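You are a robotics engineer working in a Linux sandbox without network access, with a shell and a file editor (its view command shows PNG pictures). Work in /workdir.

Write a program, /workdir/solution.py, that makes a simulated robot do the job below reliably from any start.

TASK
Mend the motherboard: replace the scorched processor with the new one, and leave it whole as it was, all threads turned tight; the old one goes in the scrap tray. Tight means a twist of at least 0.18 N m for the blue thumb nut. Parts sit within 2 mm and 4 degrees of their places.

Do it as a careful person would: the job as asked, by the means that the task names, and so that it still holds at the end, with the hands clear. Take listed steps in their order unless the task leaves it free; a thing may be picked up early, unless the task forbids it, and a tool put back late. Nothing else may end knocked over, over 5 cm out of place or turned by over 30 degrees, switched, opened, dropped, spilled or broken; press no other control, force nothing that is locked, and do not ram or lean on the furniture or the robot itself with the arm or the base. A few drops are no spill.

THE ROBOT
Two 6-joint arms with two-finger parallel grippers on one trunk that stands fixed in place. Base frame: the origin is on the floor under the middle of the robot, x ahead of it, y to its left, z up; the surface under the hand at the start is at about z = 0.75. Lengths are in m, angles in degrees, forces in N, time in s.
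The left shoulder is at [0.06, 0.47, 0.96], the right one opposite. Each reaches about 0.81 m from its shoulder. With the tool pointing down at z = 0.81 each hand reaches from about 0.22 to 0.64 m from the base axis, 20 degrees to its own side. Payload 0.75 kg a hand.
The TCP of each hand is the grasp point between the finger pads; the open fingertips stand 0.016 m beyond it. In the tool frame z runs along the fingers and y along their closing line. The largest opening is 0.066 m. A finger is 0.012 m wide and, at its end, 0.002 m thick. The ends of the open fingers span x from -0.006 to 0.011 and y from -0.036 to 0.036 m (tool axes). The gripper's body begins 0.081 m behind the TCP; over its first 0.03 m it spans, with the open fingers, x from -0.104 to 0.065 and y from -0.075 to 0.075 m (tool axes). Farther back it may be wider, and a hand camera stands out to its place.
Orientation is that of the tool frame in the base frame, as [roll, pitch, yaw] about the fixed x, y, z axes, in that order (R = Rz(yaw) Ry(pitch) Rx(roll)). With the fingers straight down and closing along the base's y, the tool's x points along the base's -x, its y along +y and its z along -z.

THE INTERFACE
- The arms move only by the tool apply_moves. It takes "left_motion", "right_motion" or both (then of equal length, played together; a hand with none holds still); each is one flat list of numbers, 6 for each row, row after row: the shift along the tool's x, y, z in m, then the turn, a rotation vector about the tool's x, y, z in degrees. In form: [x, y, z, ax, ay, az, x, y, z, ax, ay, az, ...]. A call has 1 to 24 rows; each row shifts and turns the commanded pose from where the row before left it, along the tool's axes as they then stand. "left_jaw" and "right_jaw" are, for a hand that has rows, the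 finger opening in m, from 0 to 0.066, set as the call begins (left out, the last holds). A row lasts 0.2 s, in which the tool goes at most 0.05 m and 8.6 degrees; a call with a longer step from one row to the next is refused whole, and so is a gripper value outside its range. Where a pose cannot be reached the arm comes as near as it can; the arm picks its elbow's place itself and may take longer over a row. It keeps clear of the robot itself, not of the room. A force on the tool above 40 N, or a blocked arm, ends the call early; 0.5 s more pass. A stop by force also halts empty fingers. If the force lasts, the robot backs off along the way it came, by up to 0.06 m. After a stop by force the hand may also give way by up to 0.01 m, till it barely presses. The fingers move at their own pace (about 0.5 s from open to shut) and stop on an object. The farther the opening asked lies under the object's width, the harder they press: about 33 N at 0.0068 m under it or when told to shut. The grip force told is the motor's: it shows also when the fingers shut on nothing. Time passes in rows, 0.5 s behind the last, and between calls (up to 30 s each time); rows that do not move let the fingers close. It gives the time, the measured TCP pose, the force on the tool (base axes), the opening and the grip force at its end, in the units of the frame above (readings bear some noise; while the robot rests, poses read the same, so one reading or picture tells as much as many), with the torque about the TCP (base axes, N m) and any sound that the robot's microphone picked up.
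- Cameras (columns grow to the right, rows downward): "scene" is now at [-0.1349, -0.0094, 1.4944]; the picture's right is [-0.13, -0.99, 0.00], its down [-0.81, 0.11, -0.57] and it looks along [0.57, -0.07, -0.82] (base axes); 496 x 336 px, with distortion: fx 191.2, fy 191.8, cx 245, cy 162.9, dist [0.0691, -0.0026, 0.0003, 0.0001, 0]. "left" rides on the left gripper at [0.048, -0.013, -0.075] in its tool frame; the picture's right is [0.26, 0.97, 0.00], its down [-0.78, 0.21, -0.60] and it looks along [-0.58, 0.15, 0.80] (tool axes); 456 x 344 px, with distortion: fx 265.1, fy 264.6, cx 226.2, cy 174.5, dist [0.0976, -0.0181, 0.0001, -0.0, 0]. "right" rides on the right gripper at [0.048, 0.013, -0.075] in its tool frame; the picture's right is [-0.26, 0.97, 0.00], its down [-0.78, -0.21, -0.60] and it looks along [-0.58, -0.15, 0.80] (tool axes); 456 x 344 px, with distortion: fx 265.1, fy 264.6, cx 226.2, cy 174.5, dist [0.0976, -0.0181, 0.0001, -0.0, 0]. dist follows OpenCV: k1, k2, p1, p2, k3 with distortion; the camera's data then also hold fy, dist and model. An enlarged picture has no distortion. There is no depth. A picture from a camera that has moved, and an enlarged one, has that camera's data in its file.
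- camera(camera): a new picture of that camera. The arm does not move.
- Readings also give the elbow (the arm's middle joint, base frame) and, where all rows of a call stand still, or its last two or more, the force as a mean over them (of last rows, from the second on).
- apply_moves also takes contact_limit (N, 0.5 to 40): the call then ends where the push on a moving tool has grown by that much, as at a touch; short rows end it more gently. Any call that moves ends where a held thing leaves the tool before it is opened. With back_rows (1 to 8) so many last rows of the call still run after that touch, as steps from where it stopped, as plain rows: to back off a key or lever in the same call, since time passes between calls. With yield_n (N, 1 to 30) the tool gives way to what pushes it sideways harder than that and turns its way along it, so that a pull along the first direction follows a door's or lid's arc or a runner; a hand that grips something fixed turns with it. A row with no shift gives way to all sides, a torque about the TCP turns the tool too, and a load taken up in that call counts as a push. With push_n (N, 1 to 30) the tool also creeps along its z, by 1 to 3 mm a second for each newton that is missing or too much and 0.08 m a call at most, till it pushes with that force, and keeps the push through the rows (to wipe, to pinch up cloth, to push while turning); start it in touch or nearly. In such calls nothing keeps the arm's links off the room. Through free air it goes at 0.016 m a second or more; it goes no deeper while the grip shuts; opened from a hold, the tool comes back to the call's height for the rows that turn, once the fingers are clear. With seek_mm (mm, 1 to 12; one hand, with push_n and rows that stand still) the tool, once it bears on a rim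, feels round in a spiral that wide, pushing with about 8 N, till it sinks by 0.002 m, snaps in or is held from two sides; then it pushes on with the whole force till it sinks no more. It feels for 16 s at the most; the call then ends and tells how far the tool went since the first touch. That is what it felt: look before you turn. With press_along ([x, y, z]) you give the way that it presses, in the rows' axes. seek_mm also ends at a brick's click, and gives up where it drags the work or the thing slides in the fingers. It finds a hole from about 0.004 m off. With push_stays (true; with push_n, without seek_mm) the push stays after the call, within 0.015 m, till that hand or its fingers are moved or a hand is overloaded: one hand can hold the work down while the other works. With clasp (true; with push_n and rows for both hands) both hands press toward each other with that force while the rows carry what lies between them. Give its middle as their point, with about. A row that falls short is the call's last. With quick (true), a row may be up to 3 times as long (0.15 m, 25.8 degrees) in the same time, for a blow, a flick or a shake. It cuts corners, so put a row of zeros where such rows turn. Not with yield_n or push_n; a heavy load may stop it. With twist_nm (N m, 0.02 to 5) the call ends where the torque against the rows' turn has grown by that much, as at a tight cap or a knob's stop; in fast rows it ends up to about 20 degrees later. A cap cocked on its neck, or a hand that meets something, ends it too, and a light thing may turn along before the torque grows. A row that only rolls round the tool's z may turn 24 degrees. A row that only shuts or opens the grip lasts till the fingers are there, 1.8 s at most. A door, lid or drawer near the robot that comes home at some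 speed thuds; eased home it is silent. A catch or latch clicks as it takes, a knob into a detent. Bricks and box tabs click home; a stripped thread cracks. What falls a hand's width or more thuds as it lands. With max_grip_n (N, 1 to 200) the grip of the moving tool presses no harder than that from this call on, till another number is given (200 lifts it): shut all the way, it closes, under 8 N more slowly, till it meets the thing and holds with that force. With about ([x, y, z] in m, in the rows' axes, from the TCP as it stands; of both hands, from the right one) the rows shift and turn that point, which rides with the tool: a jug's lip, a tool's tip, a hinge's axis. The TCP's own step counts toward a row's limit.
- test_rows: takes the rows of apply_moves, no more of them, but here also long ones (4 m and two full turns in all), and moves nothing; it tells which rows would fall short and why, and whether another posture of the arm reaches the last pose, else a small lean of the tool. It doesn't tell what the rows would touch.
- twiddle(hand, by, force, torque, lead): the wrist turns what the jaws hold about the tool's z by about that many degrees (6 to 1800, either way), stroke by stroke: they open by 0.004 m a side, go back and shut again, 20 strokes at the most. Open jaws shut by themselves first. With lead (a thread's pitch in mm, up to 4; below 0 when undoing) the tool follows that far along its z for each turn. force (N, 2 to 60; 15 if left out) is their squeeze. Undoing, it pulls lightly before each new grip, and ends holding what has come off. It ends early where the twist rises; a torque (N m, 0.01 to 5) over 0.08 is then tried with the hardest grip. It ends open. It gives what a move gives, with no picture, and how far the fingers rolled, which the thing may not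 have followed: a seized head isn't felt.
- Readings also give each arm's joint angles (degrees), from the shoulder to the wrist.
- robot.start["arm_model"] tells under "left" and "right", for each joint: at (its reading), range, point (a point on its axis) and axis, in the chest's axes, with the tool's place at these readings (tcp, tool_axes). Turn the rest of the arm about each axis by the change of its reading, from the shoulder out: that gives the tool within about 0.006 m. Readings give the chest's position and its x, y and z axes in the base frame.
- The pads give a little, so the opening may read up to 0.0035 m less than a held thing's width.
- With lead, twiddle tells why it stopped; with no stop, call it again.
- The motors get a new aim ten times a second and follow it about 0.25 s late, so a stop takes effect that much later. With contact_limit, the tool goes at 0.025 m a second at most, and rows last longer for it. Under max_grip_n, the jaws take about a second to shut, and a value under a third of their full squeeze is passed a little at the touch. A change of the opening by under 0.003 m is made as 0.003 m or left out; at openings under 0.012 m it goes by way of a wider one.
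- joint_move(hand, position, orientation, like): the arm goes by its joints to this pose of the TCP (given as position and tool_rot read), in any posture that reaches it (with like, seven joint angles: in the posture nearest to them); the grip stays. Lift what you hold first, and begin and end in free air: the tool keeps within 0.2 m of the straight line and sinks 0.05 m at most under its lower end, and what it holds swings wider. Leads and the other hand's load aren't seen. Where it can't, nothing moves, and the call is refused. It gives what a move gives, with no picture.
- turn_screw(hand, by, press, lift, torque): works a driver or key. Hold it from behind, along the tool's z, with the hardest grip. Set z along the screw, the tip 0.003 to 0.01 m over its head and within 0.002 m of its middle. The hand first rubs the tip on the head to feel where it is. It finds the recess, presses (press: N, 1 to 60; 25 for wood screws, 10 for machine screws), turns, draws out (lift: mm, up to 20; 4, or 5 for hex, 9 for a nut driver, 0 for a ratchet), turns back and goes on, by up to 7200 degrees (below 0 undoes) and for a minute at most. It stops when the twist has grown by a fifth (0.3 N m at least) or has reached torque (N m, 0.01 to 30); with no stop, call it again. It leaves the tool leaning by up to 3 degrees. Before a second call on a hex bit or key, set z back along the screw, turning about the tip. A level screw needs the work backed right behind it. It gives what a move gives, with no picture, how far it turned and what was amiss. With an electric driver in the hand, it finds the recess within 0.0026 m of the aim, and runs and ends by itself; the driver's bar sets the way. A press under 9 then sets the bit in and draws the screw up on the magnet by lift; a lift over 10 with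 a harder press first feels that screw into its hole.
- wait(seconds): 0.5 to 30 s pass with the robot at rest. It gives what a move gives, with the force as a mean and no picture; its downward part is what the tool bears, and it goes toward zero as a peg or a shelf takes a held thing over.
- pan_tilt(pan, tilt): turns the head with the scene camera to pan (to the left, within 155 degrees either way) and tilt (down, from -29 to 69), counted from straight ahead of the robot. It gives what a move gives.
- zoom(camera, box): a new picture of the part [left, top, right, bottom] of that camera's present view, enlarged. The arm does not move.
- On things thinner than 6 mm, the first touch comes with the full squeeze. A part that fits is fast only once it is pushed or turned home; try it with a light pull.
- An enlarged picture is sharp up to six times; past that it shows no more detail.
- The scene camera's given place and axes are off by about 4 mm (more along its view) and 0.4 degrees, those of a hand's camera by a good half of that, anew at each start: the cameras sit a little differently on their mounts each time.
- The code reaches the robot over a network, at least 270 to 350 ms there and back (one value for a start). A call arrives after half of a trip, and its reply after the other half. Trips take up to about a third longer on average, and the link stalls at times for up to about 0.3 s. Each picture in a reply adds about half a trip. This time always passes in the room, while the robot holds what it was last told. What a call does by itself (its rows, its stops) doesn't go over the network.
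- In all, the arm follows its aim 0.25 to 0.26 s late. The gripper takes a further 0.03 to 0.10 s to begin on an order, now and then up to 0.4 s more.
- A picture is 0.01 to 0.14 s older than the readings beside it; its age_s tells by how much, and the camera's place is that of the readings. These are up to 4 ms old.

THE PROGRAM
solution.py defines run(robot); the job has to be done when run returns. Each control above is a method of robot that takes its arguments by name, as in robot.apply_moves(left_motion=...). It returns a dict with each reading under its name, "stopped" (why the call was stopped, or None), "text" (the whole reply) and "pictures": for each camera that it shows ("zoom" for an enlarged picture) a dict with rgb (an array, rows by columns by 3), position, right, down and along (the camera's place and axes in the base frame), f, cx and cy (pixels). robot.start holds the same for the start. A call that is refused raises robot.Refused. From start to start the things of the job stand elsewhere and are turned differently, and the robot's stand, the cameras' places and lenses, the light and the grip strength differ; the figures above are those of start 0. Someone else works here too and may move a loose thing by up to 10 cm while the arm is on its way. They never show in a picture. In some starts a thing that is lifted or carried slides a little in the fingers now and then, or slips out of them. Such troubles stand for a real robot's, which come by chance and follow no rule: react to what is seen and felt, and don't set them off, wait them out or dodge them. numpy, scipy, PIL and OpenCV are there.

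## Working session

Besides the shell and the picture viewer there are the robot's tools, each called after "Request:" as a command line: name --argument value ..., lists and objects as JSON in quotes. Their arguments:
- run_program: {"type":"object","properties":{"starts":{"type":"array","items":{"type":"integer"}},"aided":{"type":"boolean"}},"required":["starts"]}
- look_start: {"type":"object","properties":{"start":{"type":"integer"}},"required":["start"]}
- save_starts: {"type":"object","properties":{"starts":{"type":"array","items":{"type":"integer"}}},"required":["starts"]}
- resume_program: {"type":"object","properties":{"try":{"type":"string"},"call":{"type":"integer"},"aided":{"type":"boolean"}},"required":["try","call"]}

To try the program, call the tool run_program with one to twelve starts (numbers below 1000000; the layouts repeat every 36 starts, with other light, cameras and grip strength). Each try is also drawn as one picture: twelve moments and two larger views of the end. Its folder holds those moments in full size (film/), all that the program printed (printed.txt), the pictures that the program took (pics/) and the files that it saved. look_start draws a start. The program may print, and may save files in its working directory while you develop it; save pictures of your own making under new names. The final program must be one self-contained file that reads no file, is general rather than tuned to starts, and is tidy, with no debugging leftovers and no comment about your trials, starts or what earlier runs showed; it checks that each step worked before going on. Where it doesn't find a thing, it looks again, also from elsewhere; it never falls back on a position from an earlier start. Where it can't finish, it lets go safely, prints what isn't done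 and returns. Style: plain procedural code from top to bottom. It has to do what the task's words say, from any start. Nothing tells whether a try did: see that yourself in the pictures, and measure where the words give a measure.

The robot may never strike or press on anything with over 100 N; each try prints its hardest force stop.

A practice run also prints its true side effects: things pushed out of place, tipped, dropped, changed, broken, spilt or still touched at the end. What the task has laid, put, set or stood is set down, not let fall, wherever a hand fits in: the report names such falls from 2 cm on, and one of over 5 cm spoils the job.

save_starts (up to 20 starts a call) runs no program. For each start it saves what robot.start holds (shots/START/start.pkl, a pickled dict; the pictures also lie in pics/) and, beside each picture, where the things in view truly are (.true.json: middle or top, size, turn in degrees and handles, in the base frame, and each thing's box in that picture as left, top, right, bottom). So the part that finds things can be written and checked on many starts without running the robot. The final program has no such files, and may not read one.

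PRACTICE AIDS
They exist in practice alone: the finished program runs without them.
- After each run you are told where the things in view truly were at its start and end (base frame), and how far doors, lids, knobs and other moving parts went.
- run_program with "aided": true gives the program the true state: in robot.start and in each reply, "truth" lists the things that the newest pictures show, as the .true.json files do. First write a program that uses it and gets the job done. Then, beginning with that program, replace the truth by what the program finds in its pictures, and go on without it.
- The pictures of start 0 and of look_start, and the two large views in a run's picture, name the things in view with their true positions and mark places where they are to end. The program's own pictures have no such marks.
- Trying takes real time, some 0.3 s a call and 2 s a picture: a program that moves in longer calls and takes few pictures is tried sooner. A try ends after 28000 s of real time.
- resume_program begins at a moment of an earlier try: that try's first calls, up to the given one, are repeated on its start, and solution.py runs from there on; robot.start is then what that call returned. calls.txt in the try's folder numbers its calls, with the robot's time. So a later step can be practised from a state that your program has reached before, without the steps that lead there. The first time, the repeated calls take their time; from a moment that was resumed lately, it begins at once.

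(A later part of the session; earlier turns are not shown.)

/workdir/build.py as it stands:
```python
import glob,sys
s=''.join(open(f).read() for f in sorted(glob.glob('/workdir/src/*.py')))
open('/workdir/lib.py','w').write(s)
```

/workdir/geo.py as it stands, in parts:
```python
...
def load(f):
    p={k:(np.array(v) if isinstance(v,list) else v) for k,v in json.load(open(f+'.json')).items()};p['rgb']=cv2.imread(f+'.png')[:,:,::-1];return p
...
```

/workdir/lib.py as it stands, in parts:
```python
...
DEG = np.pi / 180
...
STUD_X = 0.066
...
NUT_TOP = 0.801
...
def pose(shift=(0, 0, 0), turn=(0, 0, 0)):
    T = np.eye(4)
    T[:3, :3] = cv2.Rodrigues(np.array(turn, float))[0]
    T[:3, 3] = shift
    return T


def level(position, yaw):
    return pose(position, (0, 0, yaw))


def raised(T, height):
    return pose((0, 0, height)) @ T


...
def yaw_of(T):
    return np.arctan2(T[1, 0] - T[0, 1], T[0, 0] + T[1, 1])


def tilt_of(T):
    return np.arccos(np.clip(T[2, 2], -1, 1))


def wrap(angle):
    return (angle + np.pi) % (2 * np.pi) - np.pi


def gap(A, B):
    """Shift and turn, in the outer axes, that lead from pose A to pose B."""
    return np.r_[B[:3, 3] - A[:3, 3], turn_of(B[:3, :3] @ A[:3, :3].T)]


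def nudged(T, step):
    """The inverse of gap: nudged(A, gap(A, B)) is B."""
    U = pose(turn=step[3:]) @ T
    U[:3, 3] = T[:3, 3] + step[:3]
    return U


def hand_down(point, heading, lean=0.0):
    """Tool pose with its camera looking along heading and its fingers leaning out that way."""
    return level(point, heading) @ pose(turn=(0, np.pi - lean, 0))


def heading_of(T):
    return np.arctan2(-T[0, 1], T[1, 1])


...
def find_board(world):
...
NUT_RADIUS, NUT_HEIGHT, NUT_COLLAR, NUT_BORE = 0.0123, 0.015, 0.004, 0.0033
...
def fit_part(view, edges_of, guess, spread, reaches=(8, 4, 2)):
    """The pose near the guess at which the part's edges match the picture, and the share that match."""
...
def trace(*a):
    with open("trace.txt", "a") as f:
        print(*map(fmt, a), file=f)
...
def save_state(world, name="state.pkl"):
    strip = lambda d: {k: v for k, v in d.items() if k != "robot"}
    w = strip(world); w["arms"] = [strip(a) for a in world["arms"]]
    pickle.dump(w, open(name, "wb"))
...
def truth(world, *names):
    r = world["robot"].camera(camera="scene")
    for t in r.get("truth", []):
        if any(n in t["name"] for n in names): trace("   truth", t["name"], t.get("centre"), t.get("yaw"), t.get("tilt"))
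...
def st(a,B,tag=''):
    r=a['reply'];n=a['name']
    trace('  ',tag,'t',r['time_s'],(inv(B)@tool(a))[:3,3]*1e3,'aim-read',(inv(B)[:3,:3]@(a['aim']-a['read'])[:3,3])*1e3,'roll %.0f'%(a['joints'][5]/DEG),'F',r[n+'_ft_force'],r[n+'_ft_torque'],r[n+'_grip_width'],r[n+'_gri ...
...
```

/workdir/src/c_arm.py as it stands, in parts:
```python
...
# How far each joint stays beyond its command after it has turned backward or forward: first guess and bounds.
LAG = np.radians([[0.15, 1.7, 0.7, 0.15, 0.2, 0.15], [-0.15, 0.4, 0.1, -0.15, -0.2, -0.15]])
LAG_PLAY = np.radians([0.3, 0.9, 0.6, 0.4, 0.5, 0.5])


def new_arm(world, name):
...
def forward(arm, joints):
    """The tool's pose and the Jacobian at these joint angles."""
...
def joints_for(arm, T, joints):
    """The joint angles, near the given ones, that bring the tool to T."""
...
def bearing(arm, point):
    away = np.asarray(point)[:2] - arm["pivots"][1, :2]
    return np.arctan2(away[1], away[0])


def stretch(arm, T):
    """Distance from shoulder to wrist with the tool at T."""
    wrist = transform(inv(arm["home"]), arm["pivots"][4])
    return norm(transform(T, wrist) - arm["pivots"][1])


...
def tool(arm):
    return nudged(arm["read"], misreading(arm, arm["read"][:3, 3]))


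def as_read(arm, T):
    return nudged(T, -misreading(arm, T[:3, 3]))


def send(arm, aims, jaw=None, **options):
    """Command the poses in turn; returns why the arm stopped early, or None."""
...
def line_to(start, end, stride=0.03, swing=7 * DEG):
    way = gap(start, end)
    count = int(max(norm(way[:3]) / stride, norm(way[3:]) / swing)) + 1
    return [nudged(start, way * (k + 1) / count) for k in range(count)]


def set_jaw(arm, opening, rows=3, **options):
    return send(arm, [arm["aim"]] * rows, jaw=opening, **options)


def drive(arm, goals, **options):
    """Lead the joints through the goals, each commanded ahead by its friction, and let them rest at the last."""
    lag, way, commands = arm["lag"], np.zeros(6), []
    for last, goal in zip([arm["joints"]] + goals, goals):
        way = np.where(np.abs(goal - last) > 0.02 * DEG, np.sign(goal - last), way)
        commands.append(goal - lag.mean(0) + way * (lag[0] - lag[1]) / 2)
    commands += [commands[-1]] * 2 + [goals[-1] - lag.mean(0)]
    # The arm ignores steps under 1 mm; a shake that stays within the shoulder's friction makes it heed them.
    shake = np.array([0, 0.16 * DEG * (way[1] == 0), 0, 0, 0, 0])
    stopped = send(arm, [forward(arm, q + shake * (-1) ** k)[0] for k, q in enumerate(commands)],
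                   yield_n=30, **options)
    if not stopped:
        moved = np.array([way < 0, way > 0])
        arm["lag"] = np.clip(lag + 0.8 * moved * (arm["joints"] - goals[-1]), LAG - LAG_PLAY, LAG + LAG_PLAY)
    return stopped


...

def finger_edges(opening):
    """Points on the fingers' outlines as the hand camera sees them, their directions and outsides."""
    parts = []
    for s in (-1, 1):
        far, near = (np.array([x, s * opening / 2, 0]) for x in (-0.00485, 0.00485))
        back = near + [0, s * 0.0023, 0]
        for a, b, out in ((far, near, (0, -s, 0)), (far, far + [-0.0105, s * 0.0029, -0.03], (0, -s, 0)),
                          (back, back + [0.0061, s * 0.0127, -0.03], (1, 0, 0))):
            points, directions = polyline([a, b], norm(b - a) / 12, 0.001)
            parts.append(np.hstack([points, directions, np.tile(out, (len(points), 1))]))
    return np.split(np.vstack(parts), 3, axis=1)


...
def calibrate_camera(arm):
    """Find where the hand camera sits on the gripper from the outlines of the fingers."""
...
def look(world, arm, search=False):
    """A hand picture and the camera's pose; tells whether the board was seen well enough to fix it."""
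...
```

```bash
cd /workdir && python3 - <<'EOF'
import pickle,numpy as np
L=pickle.load(open('layouts.pkl','rb'))
S=np.array([[.06,.47],[.06,-.47]])
for s,T in L.items():
    b=T['heat sink'];a=np.radians(b['yaw']);u=np.array([np.cos(a),np.sin(a)]);c=np.array(b['centre'][:2])
    n=T['new processor'];t=T['scrap tray'];t=t.get('top',t.get('centre'))[:2]
    pts={'nL':c-0.066*u,'c':c,'nR':c+0.066*u}
    f=lambda v:'/'.join('%3d'%(1e3*np.linalg.norm(v-p)) for p in S)
    print('%2d'%s,'%.2f,%5.2f %4d'%(*c,b['yaw']),' '.join(f(v) for k,v in pts.items()),'new',f(np.array(n['centre'][:2]))[:3],'z%3d t%2d'%(n['centre'][2]*1e3-750,n['tilt']),'tray',f(np.array(t))[4:])
EOF
```

```text
 0 0.44,-0.05  -58 576/588 641/567 707/552 new 458 z  9 t 0 tray 501
 1 0.43,-0.09  -79 614/570 674/531 735/496 new 529 z 12 t25 tray 458
 2 0.45, 0.11  -60 468/728 531/696 594/670 new 416 z  9 t15 tray 595
 3 0.38,-0.03  -78 532/588 593/542 656/500 new 415 z  9 t 0 tray 408
 4 0.42, 0.11  -51 443/703 509/678 574/659 new 453 z  7 t12 tray 527
 5 0.41, 0.05  -82 489/678 544/627 601/580 new 474 z 19 t24 tray 533
 6 0.49,-0.07 -100 648/641 690/587 735/536 new 445 z  9 t 0 tray 480
 7 0.40, 0.01  -90 517/641 569/585 624/533 new 416 z  9 t 0 tray 480
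 8 0.41, 0.03  -61 497/644 561/613 627/587 new 391 z 16 t24 tray 506
 9 0.41, 0.03  -89 513/665 564/610 617/558 new 438 z  9 t 0 tray 546
10 0.39, 0.10  -73 438/707 497/661 558/618 new 501 z 15 t26 tray 607
11 0.53,-0.11  -81 695/626 752/592 809/564 new 571 z  9 t 0 tray 531
12 0.43, 0.03  -64 513/649 577/616 641/589 new 447 z  9 t 0 tray 497
13 0.42,-0.03 -115 586/631 616/567 651/503 new 463 z  9 t 0 tray 509
14 0.43,-0.02  -78 554/626 613/583 673/544 new 423 z  7 t13 tray 475
15 0.40, 0.02  -98 521/653 566/593 614/535 new 509 z 12 t23 tray 480
16 0.40,-0.01 -102 546/634 588/574 634/514 new 546 z 15 t27 tray 551
17 0.42, 0.04 -106 527/686 561/623 601/561 new 490 z 14 t25 tray 455
18 0.42, 0.08 -120 515/722 531/656 554/590 new 400 z  9 t 0 tray 544
19 0.38, 0.04  -93 491/658 540/599 592/543 new 510 z 21 t30 tray 562
20 0.38, 0.09  -93 454/701 500/642 550/583 new 494 z  9 t 0 tray 566
21 0.50, 0.06 -115 583/754 600/690 623/626 new 449 z 21 t 6 tray 562
22 0.42, 0.02  -92 526/662 575/606 626/553 new 432 z  8 t11 tray 495
23 0.43, 0.01  -63 526/640 591/610 655/585 new 506 z 17 t24 tray 527
24 0.42, 0.14  -69 436/749 494/707 554/668 new 384 z 16 t24 tray 539
25 0.47,-0.04  -85 601/642 655/596 711/555 new 546 z 22 t 0 tray 537
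26 0.41, 0.02  -82 511/648 567/598 626/552 new 412 z  9 t 0 tray 469
27 0.41, 0.01  -95 535/652 582/595 632/540 new 526 z  8 t12 tray 517
28 0.37,-0.01  -86 515/610 572/557 630/506 new 434 z 14 t24 tray 429
29 0.40,-0.02 -103 554/622 596/561 643/501 new 534 z 20 t24 tray 536
30 0.45,-0.03 -111 601/653 632/591 669/530 new 487 z 13 t23 tray 512
31 0.41,-0.02  -87 545/618 600/566 657/518 new 446 z  9 t 0 tray 463
32 0.46, 0.06  -87 521/718 569/666 620/617 new 467 z  7 t11 tray 533
33 0.40, 0.12 -108 462/749 489/684 522/620 new 331 z  9 t 0 tray 506
34 0.37,-0.06  -84 552/569 611/519 671/473 new 509 z  9 t18 tray 528
35 0.40, 0.01  -99 529/650 573/590 620/532 new 433 z 19 t24 tray 493
```

```bash
cd /workdir && python3 - <<'EOF'
c=open('src/c_arm.py').read()
c=c.replace('''LAG = np.radians([[0.15, 1.7, 0.7, 0.15, 0.2, 0.15], [-0.15, 0.4, 0.1, -0.15, -0.2, -0.15]])
LAG_PLAY = np.radians([0.3, 0.9, 0.6, 0.4, 0.5, 0.5])
''','''LAG = np.radians([[0.18, 2.1, 0.8, 0.1, 0.12, 0.12], [-0.15, 0.45, 0.15, -0.08, -0.12, -0.12]])
LAG_PLAY = np.radians([0.2, 0.9, 0.3, 0.25, 0.3, 0.3])
LAG_GAIN = np.array([0.4, 0.6, 0.15, 0.3, 0.3, 0.4])
PLUMB = -1.18 * DEG  # the lean that puts the wrist right over the fingertips
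CARRY_Z = 0.84
''')
i=c.index('def drive(');j=c.index('def finger_edges')
c=c[:i]+'''def travel(arm, target):
    """Go through free air to a true pose, turning the way that the wrist's stops allow."""
    ends = [arm["aim"], raised(as_read(arm, target), 0.01)]
    rolls = [wrap(heading_of(T) - bearing(arm, T[:3, 3])) for T in ends]
    tilts = [pose(T[:3, 3]) @ inv(level(T[:3, 3], heading_of(T))) @ T for T in ends]
    way, path = gap(*tilts), []
    sweep = abs(rolls[1] - rolls[0]) + abs(bearing(arm, ends[1][:3, 3]) - bearing(arm, ends[0][:3, 3]))
    count = int(max(norm(way[:3]) / 0.03, (sweep + norm(way[3:])) / (6.5 * DEG))) + 1
    for share in np.arange(1, count + 1) / count:
        T = nudged(tilts[0], way * share)
        path.append(nudged(T, [0, 0, 0, 0, 0, bearing(arm, T[:3, 3]) + rolls[0] + share * (rolls[1] - rolls[0])]))
    return send(arm, path)


def drive(arm, goals, free=True, **options):
    """Lead the joints through the goals, each commanded ahead by its friction, and let them rest at the last."""
    lag, way, commands = arm["lag"], np.zeros(6), []
    for last, goal in zip([arm["joints"]] + goals, goals):
        way = np.where(np.abs(goal - last) > 0.02 * DEG, np.sign(goal - last), way)
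        commands.append(goal - lag.mean(0) + way * (lag[0] - lag[1]) / 2)
    commands += [commands[-1]] * 2 + [goals[-1] - lag.mean(0)]
    aims = [arm["aim"]]
    for joints in commands:
        aims += line_to(aims[-1], forward(arm, joints)[0], 0.04, (24 if "quick" in options else 8.3) * DEG)
    stopped = send(arm, aims[1:], **options)
    if free and not stopped:
        lag = lag + LAG_GAIN * np.array([way < 0, way > 0]) * (arm["joints"] - goals[-1])
        arm["lag"] = np.clip(lag, LAG - LAG_PLAY, LAG + LAG_PLAY)
    return stopped


def follow(arm, path, **options):
    goals = [arm["joints"]]
    for T in path:
        goals.append(joints_for(arm, as_read(arm, T), goals[-1]))
    return drive(arm, goals[1:], **options)


def fine_step(arm, target):
    """The turn of shoulder and wrist that gives the target's place and heading; the tool tilts a little."""
    step = np.zeros(6)
    J = forward(arm, arm["joints"])[1]
    step[[1, 3, 4, 5]] = np.linalg.solve(J[[0, 1, 2, 5]][:, [1, 3, 4, 5]], gap(tool(arm), target)[[0, 1, 2, 5]])
    return step


def steer(arm, target, within=0.001, rounds=4):
    """Bring the tool to a near target; the wrist makes the finest shifts."""
    for _ in range(rounds):
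        miss = gap(tool(arm), target)
        if (np.abs(miss) > [0.003, 0.003, 0.005, DEG, DEG, 3 * DEG]).any():
            follow(arm, line_to(tool(arm), target, 0.008))
        else:
            step = fine_step(arm, target)
            step[1] *= abs(miss[2]) > max(within, 0.0012)
            if norm(step * [0, 1, 0, 0.21, 0.21, 0.06]) < within:
                return
            drive(arm, [arm["joints"] + step])
        trace("steer", gap(tool(arm), target), fine_step(arm, target)[3:] * 210, arm["reply"]["time_s"])


def dip(arm, depth):
    """The turn of the shoulder that lowers the tool so far; against a stop, each mm gives about 0.6 N."""
    return np.eye(6)[1] * -depth / forward(arm, arm["joints"])[1][2, 1]


def probe(arm, depth):
    """Try gently to go down (or up) so far, without pushing sideways; returns how far the tool went."""
    height = arm["read"][2, 3]
    drive(arm, [arm["joints"] + dip(arm, depth * share) for share in (0.5, 1)], free=False)
    trace("probe %.1f -> %.1f" % (depth * 1e3, (height - arm["read"][2, 3]) * 1e3), tool(arm)[:3, 3] * 1e3)
    return height - arm["read"][2, 3]


def touch_down(arm):
    return any(probe(arm, 0.005) < 0.0012 for _ in range(8))


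def rise(arm, height=CARRY_Z):
    start = tool(arm)
    low = raised(start, 0.012)
    high = raised(start, max(height - start[2, 3], 0.02))
    return follow(arm, line_to(start, low, 0.004) + line_to(low, high, 0.015))


def strain(arm, T):
    """How awkward a pose is: the elbow should stay bent, the tool upright and the wrist off its stop."""
    roll = abs(wrap(heading_of(T) - bearing(arm, T[:3, 3])))
    return ((max(stretch(arm, as_read(arm, T)) - 0.57, 0) / 0.005) ** 2 + ((np.pi - tilt_of(T)) / (4 * DEG)) ** 2
            + roll + 1000 * (roll > 160 * DEG))


def best_lean(arm, point, heading):
    return min((hand_down(point, heading, lean) for lean in np.arange(-24, 25, 2) * DEG),
               key=lambda T: strain(arm, T))


def park(arm):
    home = hand_down((0.25, 0.55 * np.sign(arm["pivots"][1, 1]), 1.03), 0)
    if norm(gap(tool(arm), home)[:3]) > 0.04:
        travel(arm, home)


'''+c[j:]
open('src/c_arm.py','w').write(c)
EOF
cat > src/f_nuts.py <<'EOF'


# ---------------------------------------------------------------- the thumb nuts

NUT_SEAT, NUT_GRASP, NUT_OPEN, PITCH = 0.786, 0.004, 0.033, 0.001


def stroke_plan(arm, point):
    """The lean for turning a nut at this point, and how far to either side the hand can then turn."""
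    plans = []
    for lean in [PLUMB, *np.arange(4, 27, 2) * DEG]:
        turns = np.arange(0, 151, 5) * DEG
        far = [max(stretch(arm, as_read(arm, hand_down(point, bearing(arm, point) + s * turn, lean)))
                   for s in (-1, 1)) > 0.589 for turn in turns]
        plans.append((lean, max(turns[~np.array(far)], default=0.0)))
    return max(plans, key=lambda plan: plan[1] - 1.5 * plan[0])


def swing(arm, axis, angle, climb=0.0, press=0.0, step=20 * DEG, **options):
    """Turn the hand about the upright through `axis`; returns how far it turned."""
    start, before = tool(arm), wrap(heading_of(tool(arm)) - bearing(arm, axis))
    count, goals = int(abs(angle) / step) + 1, [arm["joints"]]
    for share in np.arange(1, count + 1) / count:
        T = level(axis + [0, 0, climb * share], angle * share) @ pose(-axis) @ start
        goals.append(joints_for(arm, as_read(arm, T), goals[-1]))
    if step > 8 * DEG:
        options["quick"] = True
    drive(arm, [q + dip(arm, press) for q in goals[1:]], free=False, **options)
    return wrap(heading_of(tool(arm)) - bearing(arm, axis)) - before


def see_nut(world, arm, guess, reaches=(10, 4, 2), tilt=0.05):
    view = look(world, arm)
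    T, share = fit_part(view, nut_edges, guess, [0.004] * 3 + [tilt, tilt, 0.01], reaches)
    trace("nut", share, inv(world["board"]) @ T, "in hand", (inv(tool(arm)) @ T)[:3, 3] * 1e3)
    return T if share > 0.7 else None


def unscrew(world, arm, side):
    nut = world["board"] @ pose((side * STUD_X, 0, NUT_SEAT))
    lean, half = stroke_plan(arm, nut[:3, 3] + [0, 0, 0.008])
    ahead, step = bearing(arm, nut[:3, 3]), (20 if lean == PLUMB else 7) * DEG
    trace("unscrew", arm["name"], lean / DEG, half / DEG)
    travel(arm, hand_down([*nut[:2, 3], CARRY_Z], ahead, lean))
    set_jaw(arm, NUT_OPEN, 1)
    look(world, arm)
    steer(arm, hand_down([*nut[:2, 3], NUT_TOP + 0.008], ahead, lean), 0.002)
    swing(arm, nut[:3, 3], -half, step=step)
    total = 0
    while total < 9 * 2 * np.pi:
        nut = see_nut(world, arm, level(nut[:3, 3], 0))
        grasp = hand_down(nut[:3, 3] + [0, 0, NUT_GRASP], ahead - half, lean)
        if tool(arm)[2, 3] > nut[2, 3] + NUT_HEIGHT:
            steer(arm, raised(grasp, NUT_HEIGHT), 0.0015)
        steer(arm, grasp, 0.0012)
        set_jaw(arm, 0)
        st(arm, world["board"], "shut")  # trace(
        total += swing(arm, nut[:3, 3], 2 * half, PITCH * half / np.pi, step=step)
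        st(arm, world["board"], "turned %.0f" % (total / DEG))  # trace(
        if probe(arm, -0.007) < -0.002:
            rise(arm)
            return nut
        probe(arm, 0)
        set_jaw(arm, NUT_OPEN, 2)
        swing(arm, nut[:3, 3], -2 * half, step=step)
        st(arm, world["board"], "back")  # trace(
EOF
python3 build.py
cat > solution.py <<'EOF'
import sys;sys.path.insert(0,'/workdir')
from lib import *
def run(robot):
    world=dict(robot=robot)
    arms=world['arms']=[new_arm(world,n) for n in('left','right')]
    for a,s in zip(arms,(1,-1)):
        travel(a,hand_down((0.33,0.4*s,0.93),0));trace(calibrate_camera(a),gap(a['stated'],a['mount']))
        park(a)
    find_board(world)
    B=world['board'];a=arms[0];h=yaw_of(B)+np.pi/2
    travel(a,hand_down(B[:3,3]+[0,0,.88],bearing(a,B[:3,3])));look(world,a,True);look(world,a)
    for side,spot in((-1,(0.29,0.42,0.762)),(1,(0.28,0.33,0.762))):
        unscrew(world,a,side)
        see_nut(world,a,tool(a)@inv(hand_down((0,0,NUT_GRASP),0)))
        save_state(world,'nut%d.pkl'%side);trace('SAVED',a['reply']['time_s'])
        T=hand_down(spot,bearing(a,spot))
        travel(a,raised(T,.06));steer(a,T,.003);touch_down(a);probe(a,0);set_jaw(a,NUT_OPEN);see_nut(world,a,tool(a)@inv(hand_down((0,0,NUT_GRASP),0)));rise(a)
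        truth(world,'nut','board')
    save_state(world)
EOF
```

```text
(no output)
```

Request:
run_program --starts '[33]' --aided true

```text
start 33: the program ran to its end; ended at 590 s after 288 calls; force stops 0; side effects: none; picture: runs/020_start33/film.png
truly, at the start (base frame, m): returned motherboard middle [0.399, 0.124, 0.772], turned -108.0 degrees; new processor middle [0.356, 0.32, 0.759], turned -148.0 degrees; heat sink middle [0.404, 0.122, 0.797], turned -108.0 degrees; blue thumb nut middle [0.425, 0.185, 0.794], turned -108.0 degrees; blue thumb nut middle [0.384, 0.06, 0.794], turned -108.0 degrees; scrap tray top [0.443, -0.138, 0.754], turned -106.0 degrees; scrap tray middle [0.443, -0.138, 0.761], turned -106.0 degrees; processor holder middle [0.399, 0.344, 0.76], turned -92.0 degrees; processor change leaflet middle [0.678, 0.062, 0.883], turned -82.0 degrees
truly, at the end (base frame, m): returned motherboard middle [0.399, 0.124, 0.772], turned -108.0 degrees; new processor middle [0.356, 0.32, 0.759], turned -148.0 degrees; heat sink middle [0.404, 0.122, 0.797], turned -108.0 degrees; blue thumb nut middle [0.283, 0.416, 0.757], turned -74.0 degrees; blue thumb nut middle [0.273, 0.332, 0.757], turned 28.0 degrees; scrap tray top [0.443, -0.138, 0.754], turned -106.0 degrees; processor holder middle [0.399, 0.344, 0.76], turned -92.0 degrees; folded yellow t-shirt middle [0.577, -0.426, 0.779], turned -89.0 degrees
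```

```bash
cd /workdir && grep -v "^view" runs/020*/trace.txt | cut -c1-160 | head -120
```

```text
True [1.1 2.2 2.4|0.1 0.0 -0.5]
True [0.4 2.3 2.5|0.1 0.0 -0.1]
look 176 [11.3 -3.1 1.4|-0.9 -0.7 2.0]
look 175 [0.5 -0.0 0.1|-0.0 0.1 -0.0]
unscrew left -1.18 150
look 216 [-0.8 0.2 -0.4|0.6 -0.4 0.1]
steer [-5.4 1.6 -8.1|0.3 1.1 0.1] [ 2.22  2.65 -0.83] 37
steer [-3.9 1.7 -5.5|0.3 0.9 0.1] [ 1.17  2.31 -0.33] 39
steer [-3.4 0.1 -3.3|0.1 0.5 0.2] [ 2.17  1.66 -0.48] 40.6
steer [-2.8 -0.4 -2.0|0.1 0.5 -0.2] [ 2.22  1.31 -1.99] 42.2
look 154 [-0.4 1.6 -0.1|-0.3 0.4 0.0]
nut 1 <-67.4 1.5 789.6 yaw 108.1 tilt 0.3> in hand [-0.99 -3.32 30.33]
steer [-1.5 -1.0 -1.0|-0.2 0.2 0.1] [ 2.02  0.23 -0.59] 47.9
steer [-2.1 -0.1 -2.3|-0.2 0.3 0.1] [ 1.65  0.85 -0.4 ] 49.5
steer [-1.0 0.6 0.8|-0.2 -0.2 0.0] [0.19 1.36 0.04] 51.1
steer [-3.4 1.1 -0.8|0.1 0.5 0.0] [ 1.51  2.98 -0.75] 52.9
steer [-4.1 3.7 -6.6|0.7 1.0 0.1] [-0.43  3.23  0.4 ] 54.6
steer [-0.5 0.8 -3.6|0.1 0.2 0.0] [-0.34 -0.4   0.35] 56.4
steer [-0.9 0.3 -2.1|-0.0 0.2 0.2] [0.36 0.17 0.68] 58
   shut t 59.6 [-67.42   2.49 795.81] aim-read [2.58 2.84 4.96] roll -151 F [-1.5, 1.1, 0.2] [-0.15, -0.09, 0.02] 0.0248 32.9 
   turned 300 t 64.3 [-64.28   1.3  796.61] aim-read [0.14 4.51 6.89] roll 147 F [-0.3, -0.8, -4.5] [-0.28, 0.14, 0.0] 0.0248 33 
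probe -7.0 -> -0.1 [436.32 182.83 796.71]
probe 0.0 -> 0.0 [436.23 182.86 796.7 ]
   back t 74.5 [-66.23   6.71 802.25] aim-read [2.8  0.74 1.29] roll -151 F [-5.6, 5.4, 0.2] [-0.27, -0.17, 0.07] 0.0327 0.1 
look 145 [-0.1 -0.3 -0.4|-0.2 0.1 -0.0]
nut 0.9875 <-67.2 1.7 789.5 yaw 108.1 tilt 1.4> in hand [-5.16 -2.07 12.14]
steer [-2.2 0.7 -0.6|-0.2 0.3 -0.0] [ 0.99  1.97 -0.74] 77.1
steer [-1.5 0.4 -1.6|-0.5 -0.1 -0.0] [ 0.8   0.83 -0.6 ] 78.7
steer [-1.7 0.4 -2.4|-0.6 -0.1 -0.0] [ 0.86  0.74 -0.64] 80.3
steer [-1.3 0.1 0.3|-0.9 -0.7 0.4] [0.88 1.1  0.83] 81.9
   shut t 83.5 [-67.45   3.15 793.41] aim-read [2.8  2.48 7.07] roll -151 F [2.9, -1.4, -1.7] [0.1, -0.2, -0.05] 0.0248 33.4 
   turned 599 t 88.1 [-63.79   1.66 794.29] aim-read [0.38 5.44 7.64] roll 148 F [-2.5, 0.7, 0.1] [0.16, 0.27, -0.09] 0.0248 33.3 
probe -7.0 -> 0.0 [436.51 182.35 794.28]
probe 0.0 -> 0.0 [436.61 182.35 794.28]
   back t 97.8 [-67.34   9.32 801.98] aim-read [1.53 1.18 2.3 ] roll -151 F [-4.6, 3.6, -0.4] [-0.1, -0.24, -0.09] 0.0327 0 
look 158 [0.1 -0.1 -0.2|-0.1 0.1 -0.0]
nut 1 <-67.2 1.8 790.0 yaw 108.1 tilt 1.4> in hand [-7.79 -1.03 11.68]
steer [-5.6 2.7 -5.4|0.4 1.0 0.4] [1.72 4.13 0.33] 100.2
steer [-2.7 1.0 -2.0|0.0 0.3 0.2] [ 1.08  2.02 -0.01] 102
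steer [-2.3 1.0 -1.5|-0.2 -0.1 0.2] [0.84 1.84 0.13] 103.6
steer [-2.7 1.2 -2.1|-0.3 -0.3 0.2] [0.9  2.12 0.1 ] 105.2
   shut t 106.8 [-67.5    4.94 796.17] aim-read [3.1  1.15 5.05] roll -151 F [-4.0, 2.2, -0.1] [-0.24, -0.21, 0.02] 0.0246 32.7 
   turned 898 t 111.5 [-62.29   2.97 797.35] aim-read [0.39 5.   6.93] roll 148 F [3.3, -4.5, -3.3] [0.26, 0.39, -0.04] 0.0243 33.3 
probe -7.0 -> -0.1 [437.27 180.47 797.45]
probe 0.0 -> 0.1 [437.37 180.47 797.35]
   back t 121.1 [-64.78   9.61 802.13] aim-read [0.23 1.   2.96] roll -151 F [3.1, -4.1, 0.5] [0.13, 0.34, 0.09] 0.0335 0.1 
look 158 [0.2 0.3 0.1|0.0 0.0 0.1]
nut 1 <-67.1 1.8 790.4 yaw 108.1 tilt 0.8> in hand [-7.8  -3.23 11.66]
steer [-3.1 1.6 -4.2|0.4 0.7 0.2] [0.76 1.94 0.26] 123.5
steer [-2.1 1.2 -2.5|0.2 0.5 0.2] [0.46 1.48 0.43] 125.2
steer [-2.3 0.8 -2.2|-0.2 0.1 -0.1] [ 1.01  1.48 -1.  ] 126.7
steer [-2.1 0.7 -2.6|-0.3 -0.1 0.2] [0.85 1.14 0.2 ] 128.3
   shut t 129.9 [-67.62   3.98 797.05] aim-read [3.16 1.62 3.26] roll -151 F [-4.1, 3.8, -0.9] [0.02, -0.33, -0.05] 0.0243 33 
   turned 1198 t 134.6 [-63.72   2.51 798.19] aim-read [0.77 4.43 5.1 ] roll 148 F [1.9, -3.2, -0.3] [0.33, 0.35, -0.1] 0.0243 32.8 
probe -7.0 -> -0.2 [437.09 181.91 798.38]
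probe 0.0 -> 0.0 [437.17 181.94 798.38]
   back t 144.8 [-65.33   6.11 801.32] aim-read [1.71 2.42 2.42] roll -152 F [-6.2, 4.8, -2.5] [-0.16, -0.31, -0.1] 0.0332 0.1 
look 138 [-0.4 0.1 -0.1|-0.0 0.0 -0.0]
nut 1 <-67.2 1.6 790.9 yaw 108.1 tilt 1.5> in hand [-3.84 -2.49 10.34]
steer [-2.3 1.3 -3.3|0.2 0.5 0.1] [0.52 1.43 0.05] 147
steer [-2.1 1.0 -1.8|-0.2 0.1 0.2] [0.64 1.56 0.34] 148.6
steer [-2.3 0.7 -1.5|-0.7 -0.3 0.2] [1.09 1.62 0.08] 150.2
steer [-2.0 0.5 -1.6|-0.9 -0.6 0.1] [ 1.02  1.26 -0.23] 151.8
   shut t 153.5 [-67.7    3.74 796.97] aim-read [2.98 1.28 3.08] roll -150 F [0.4, 0.4, -0.4] [-0.05, 0.17, 0.06] 0.0248 33.6 
   turned 1497 t 158.1 [-63.55   1.98 797.62] aim-read [0.45 4.69 5.28] roll 148 F [3.8, -3.2, -2.0] [0.27, 0.39, -0.07] 0.0248 32.8 
probe -7.0 -> -0.1 [436.65 182.02 797.71]
probe 0.0 -> 0.0 [436.75 182.03 797.71]
   back t 168.6 [-64.68   6.53 799.45] aim-read [1.21 1.6  3.32] roll -151 F [-1.9, 0.8, -1.5] [-0.02, 0.1, 0.03] 0.0327 0.1 
look 127 [0.2 -0.2 -0.1|0.1 -0.1 -0.1]
nut 1 <-67.0 1.7 791.3 yaw 108.1 tilt 1.3> in hand [-4.58 -3.19  8.05]
steer [-3.2 2.3 -1.9|-0.0 0.5 0.2] [0.22 3.22 0.47] 170.9
steer [-3.6 0.2 -3.5|0.3 0.5 -0.1] [ 2.43  1.69 -1.8 ] 172.5
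steer [-2.1 0.2 -1.6|-0.1 0.2 0.2] [ 1.35  1.2  -0.11] 174.1
steer [-1.9 0.4 -2.4|-0.2 0.1 0.1] [ 1.08  0.91 -0.31] 175.7
   shut t 177.3 [-67.47   3.69 797.8 ] aim-read [3.12 1.52 2.44] roll -151 F [-3.7, 3.7, 0.1] [-0.13, -0.33, -0.02] 0.0243 33.1 
   turned 1797 t 181.9 [-64.1    1.73 798.26] aim-read [1.14 4.82 4.97] roll 147 F [4.6, -4.9, 1.3] [0.21, 0.52, -0.02] 0.0243 33.6 
probe -7.0 -> -0.2 [436.49 182.52 798.45]
probe 0.0 -> 0.0 [436.57 182.55 798.44]
   back t 192.3 [-65.22   6.71 800.27] aim-read [2.07 0.68 2.71] roll -151 F [0.0, 1.5, -0.9] [0.02, 0.17, 0.09] 0.0332 0 
look 132 [-0.2 0.0 -0.2|-0.1 0.0 0.0]
nut 1 <-67.2 1.8 791.9 yaw 108.1 tilt 0.8> in hand [-4.4  -2.74  8.17]
steer [-1.7 1.5 -2.6|0.1 0.3 0.2] [-0.06  1.33  0.59] 194.6
steer [-1.9 0.6 -2.1|-0.3 -0.0 0.3] [0.85 1.13 0.43] 196.2
steer [-1.3 0.3 -1.3|-0.4 -0.3 -0.0] [ 0.66  0.67 -0.55] 197.8
steer [-1.4 0.7 -2.2|-0.5 -0.4 -0.0] [ 0.42  0.74 -0.41] 199.4
   shut t 201 [-67.56   3.48 798.21] aim-read [3.04 1.76 2.22] roll -150 F [2.9, -2.0, -0.3] [0.14, 0.29, 0.05] 0.0248 33.2 
   turned 2096 t 205.6 [-63.93   1.84 798.55] aim-read [0.6  4.68 5.04] roll 148 F [1.8, -1.7, -1.1] [0.1, 0.18, -0.02] 0.0246 32.8 
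probe -7.0 -> -0.1 [436.54 182.36 798.64]
probe 0.0 -> 0.0 [436.64 182.46 798.64]
   back t 216.1 [-64.52   6.05 800.06] aim-read [1.34 1.83 3.09] roll -151 F [-4.2, 3.6, -3.4] [-0.14, -0.29, -0.05] 0.0327 0 
look 116 [-0.1 0.2 0.2|0.1 0.1 0.0]
nut 1 <-67.1 1.8 792.4 yaw 108.1 tilt 1.4> in hand [-3.53 -3.12  7.88]
steer [-2.4 1.3 -2.1|0.2 0.4 0.0] [ 0.57  2.   -0.3 ] 218.3
steer [-1.2 -0.5 -0.4|-0.5 -0.2 0.0] [ 1.28  0.48 -0.7 ] 219.9
steer [-2.0 0.4 -2.4|-0.5 -0.2 0.0] [ 1.03  0.97 -0.56] 221.5
steer [-1.2 0.2 -1.0|-0.7 -0.6 0.3] [0.67 0.68 0.76] 223.1
   shut t 224.7 [-67.28   3.1  797.61] aim-read [2.91 2.3  3.62] roll -151 F [0.9, -0.2, -0.6] [-0.04, 0.11, 0.04] 0.0248 33.4 
   turned 2396 t 229.3 [-64.09   1.53 798.17] aim-read [0.63 4.65 4.95] roll 148 F [3.4, -3.0, -2.7] [0.29, 0.43, -0.06] 0.0246 32.6 
probe -7.0 -> -0.1 [436.4  182.65 798.27]
probe 0.0 -> 0.0 [436.52 182.69 798.26]
   back t 239.8 [-64.67   5.3  799.9 ] aim-read [1.71 2.3  3.  ] roll -151 F [-4.7, 3.3, -2.3] [-0.15, -0.33, -0.05] 0.0327 0.1 
look 124 [0.3 -0.1 0.1|-0.0 0.0 0.1]
nut 1 <-67.1 1.8 793.0 yaw 108.1 tilt 0.8> in hand [-3.33 -3.    7.03]
steer [-2.1 1.7 -2.6|-0.0 0.2 -0.1] [-0.03  1.76 -0.54] 242.1
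steer [-1.5 0.1 -2.9|-0.5 -0.0 0.1] [ 1.03  0.24 -0.38] 243.7
steer [-1.1 0.0 -1.9|-0.6 -0.3 -0.0] [ 0.79  0.23 -0.61] 245.3
steer [-1.5 0.5 -2.0|-0.7 -0.5 0.3] [0.63 0.76 0.58] 246.9
   shut t 248.5 [-67.61   3.66 799.04] aim-read [3.16 1.85 2.57] roll -151 F [-0.5, 1.8, 0.1] [-0.17, 0.2, 0.01] 0.0243 33.2 
   turned 2695 t 253.1 [-63.84   2.19 799.49] aim-read [0.63 4.7  5.06] roll 148 F [-5.5, 3.9, -4.3] [-0.4, 0.01, 0.0] 0.024 32.9 
probe -7.0 -> -0.3 [436.6  182.05 799.78]
probe 0.0 -> 0.0 [436.7  182.05 799.78]
   back t 263.7 [-64.34   6.02 802.19] aim-read [1.22 2.37 2.23] roll -151 F [-3.4, 2.6, -1.7] [-0.1, 0.03, 0.08] 0.0332 0.1 
look 125 [-0.0 -0.3 -0.2|-0.1 -0.0 -0.1]
nut 1 <-67.1 1.8 793.2 yaw 108.1 tilt 1.2> in hand [-3.74 -3.62  8.74]
steer [-2.7 1.0 -3.2|0.1 0.1 0.3] [1.08 1.55 0.41] 266
steer [-1.0 -0.7 -1.5|-0.4 -0.5 -0.0] [ 1.35 -0.19 -0.81] 267.6
steer [-1.3 1.0 -1.1|-0.2 -0.7 -0.0] [ 0.06  1.22 -0.09] 269.2
steer [-1.4 1.1 -1.4|-0.1 -0.6 -0.0] [ 0.06  1.28 -0.09] 270.8
   shut t 272.3 [-67.07   3.54 798.97] aim-read [2.92 2.19 4.14] roll -151 F [-7.3, 6.4, -0.7] [-0.24, -0.34, 0.0] 0.0243 33.1 
   turned 2995 t 277 [-63.36   2.1  799.41] aim-read [0.47 4.1  5.12] roll 149 F [3.8, -3.7, 0.9] [0.29, 0.48, -0.01] 0.024 32.6 
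```

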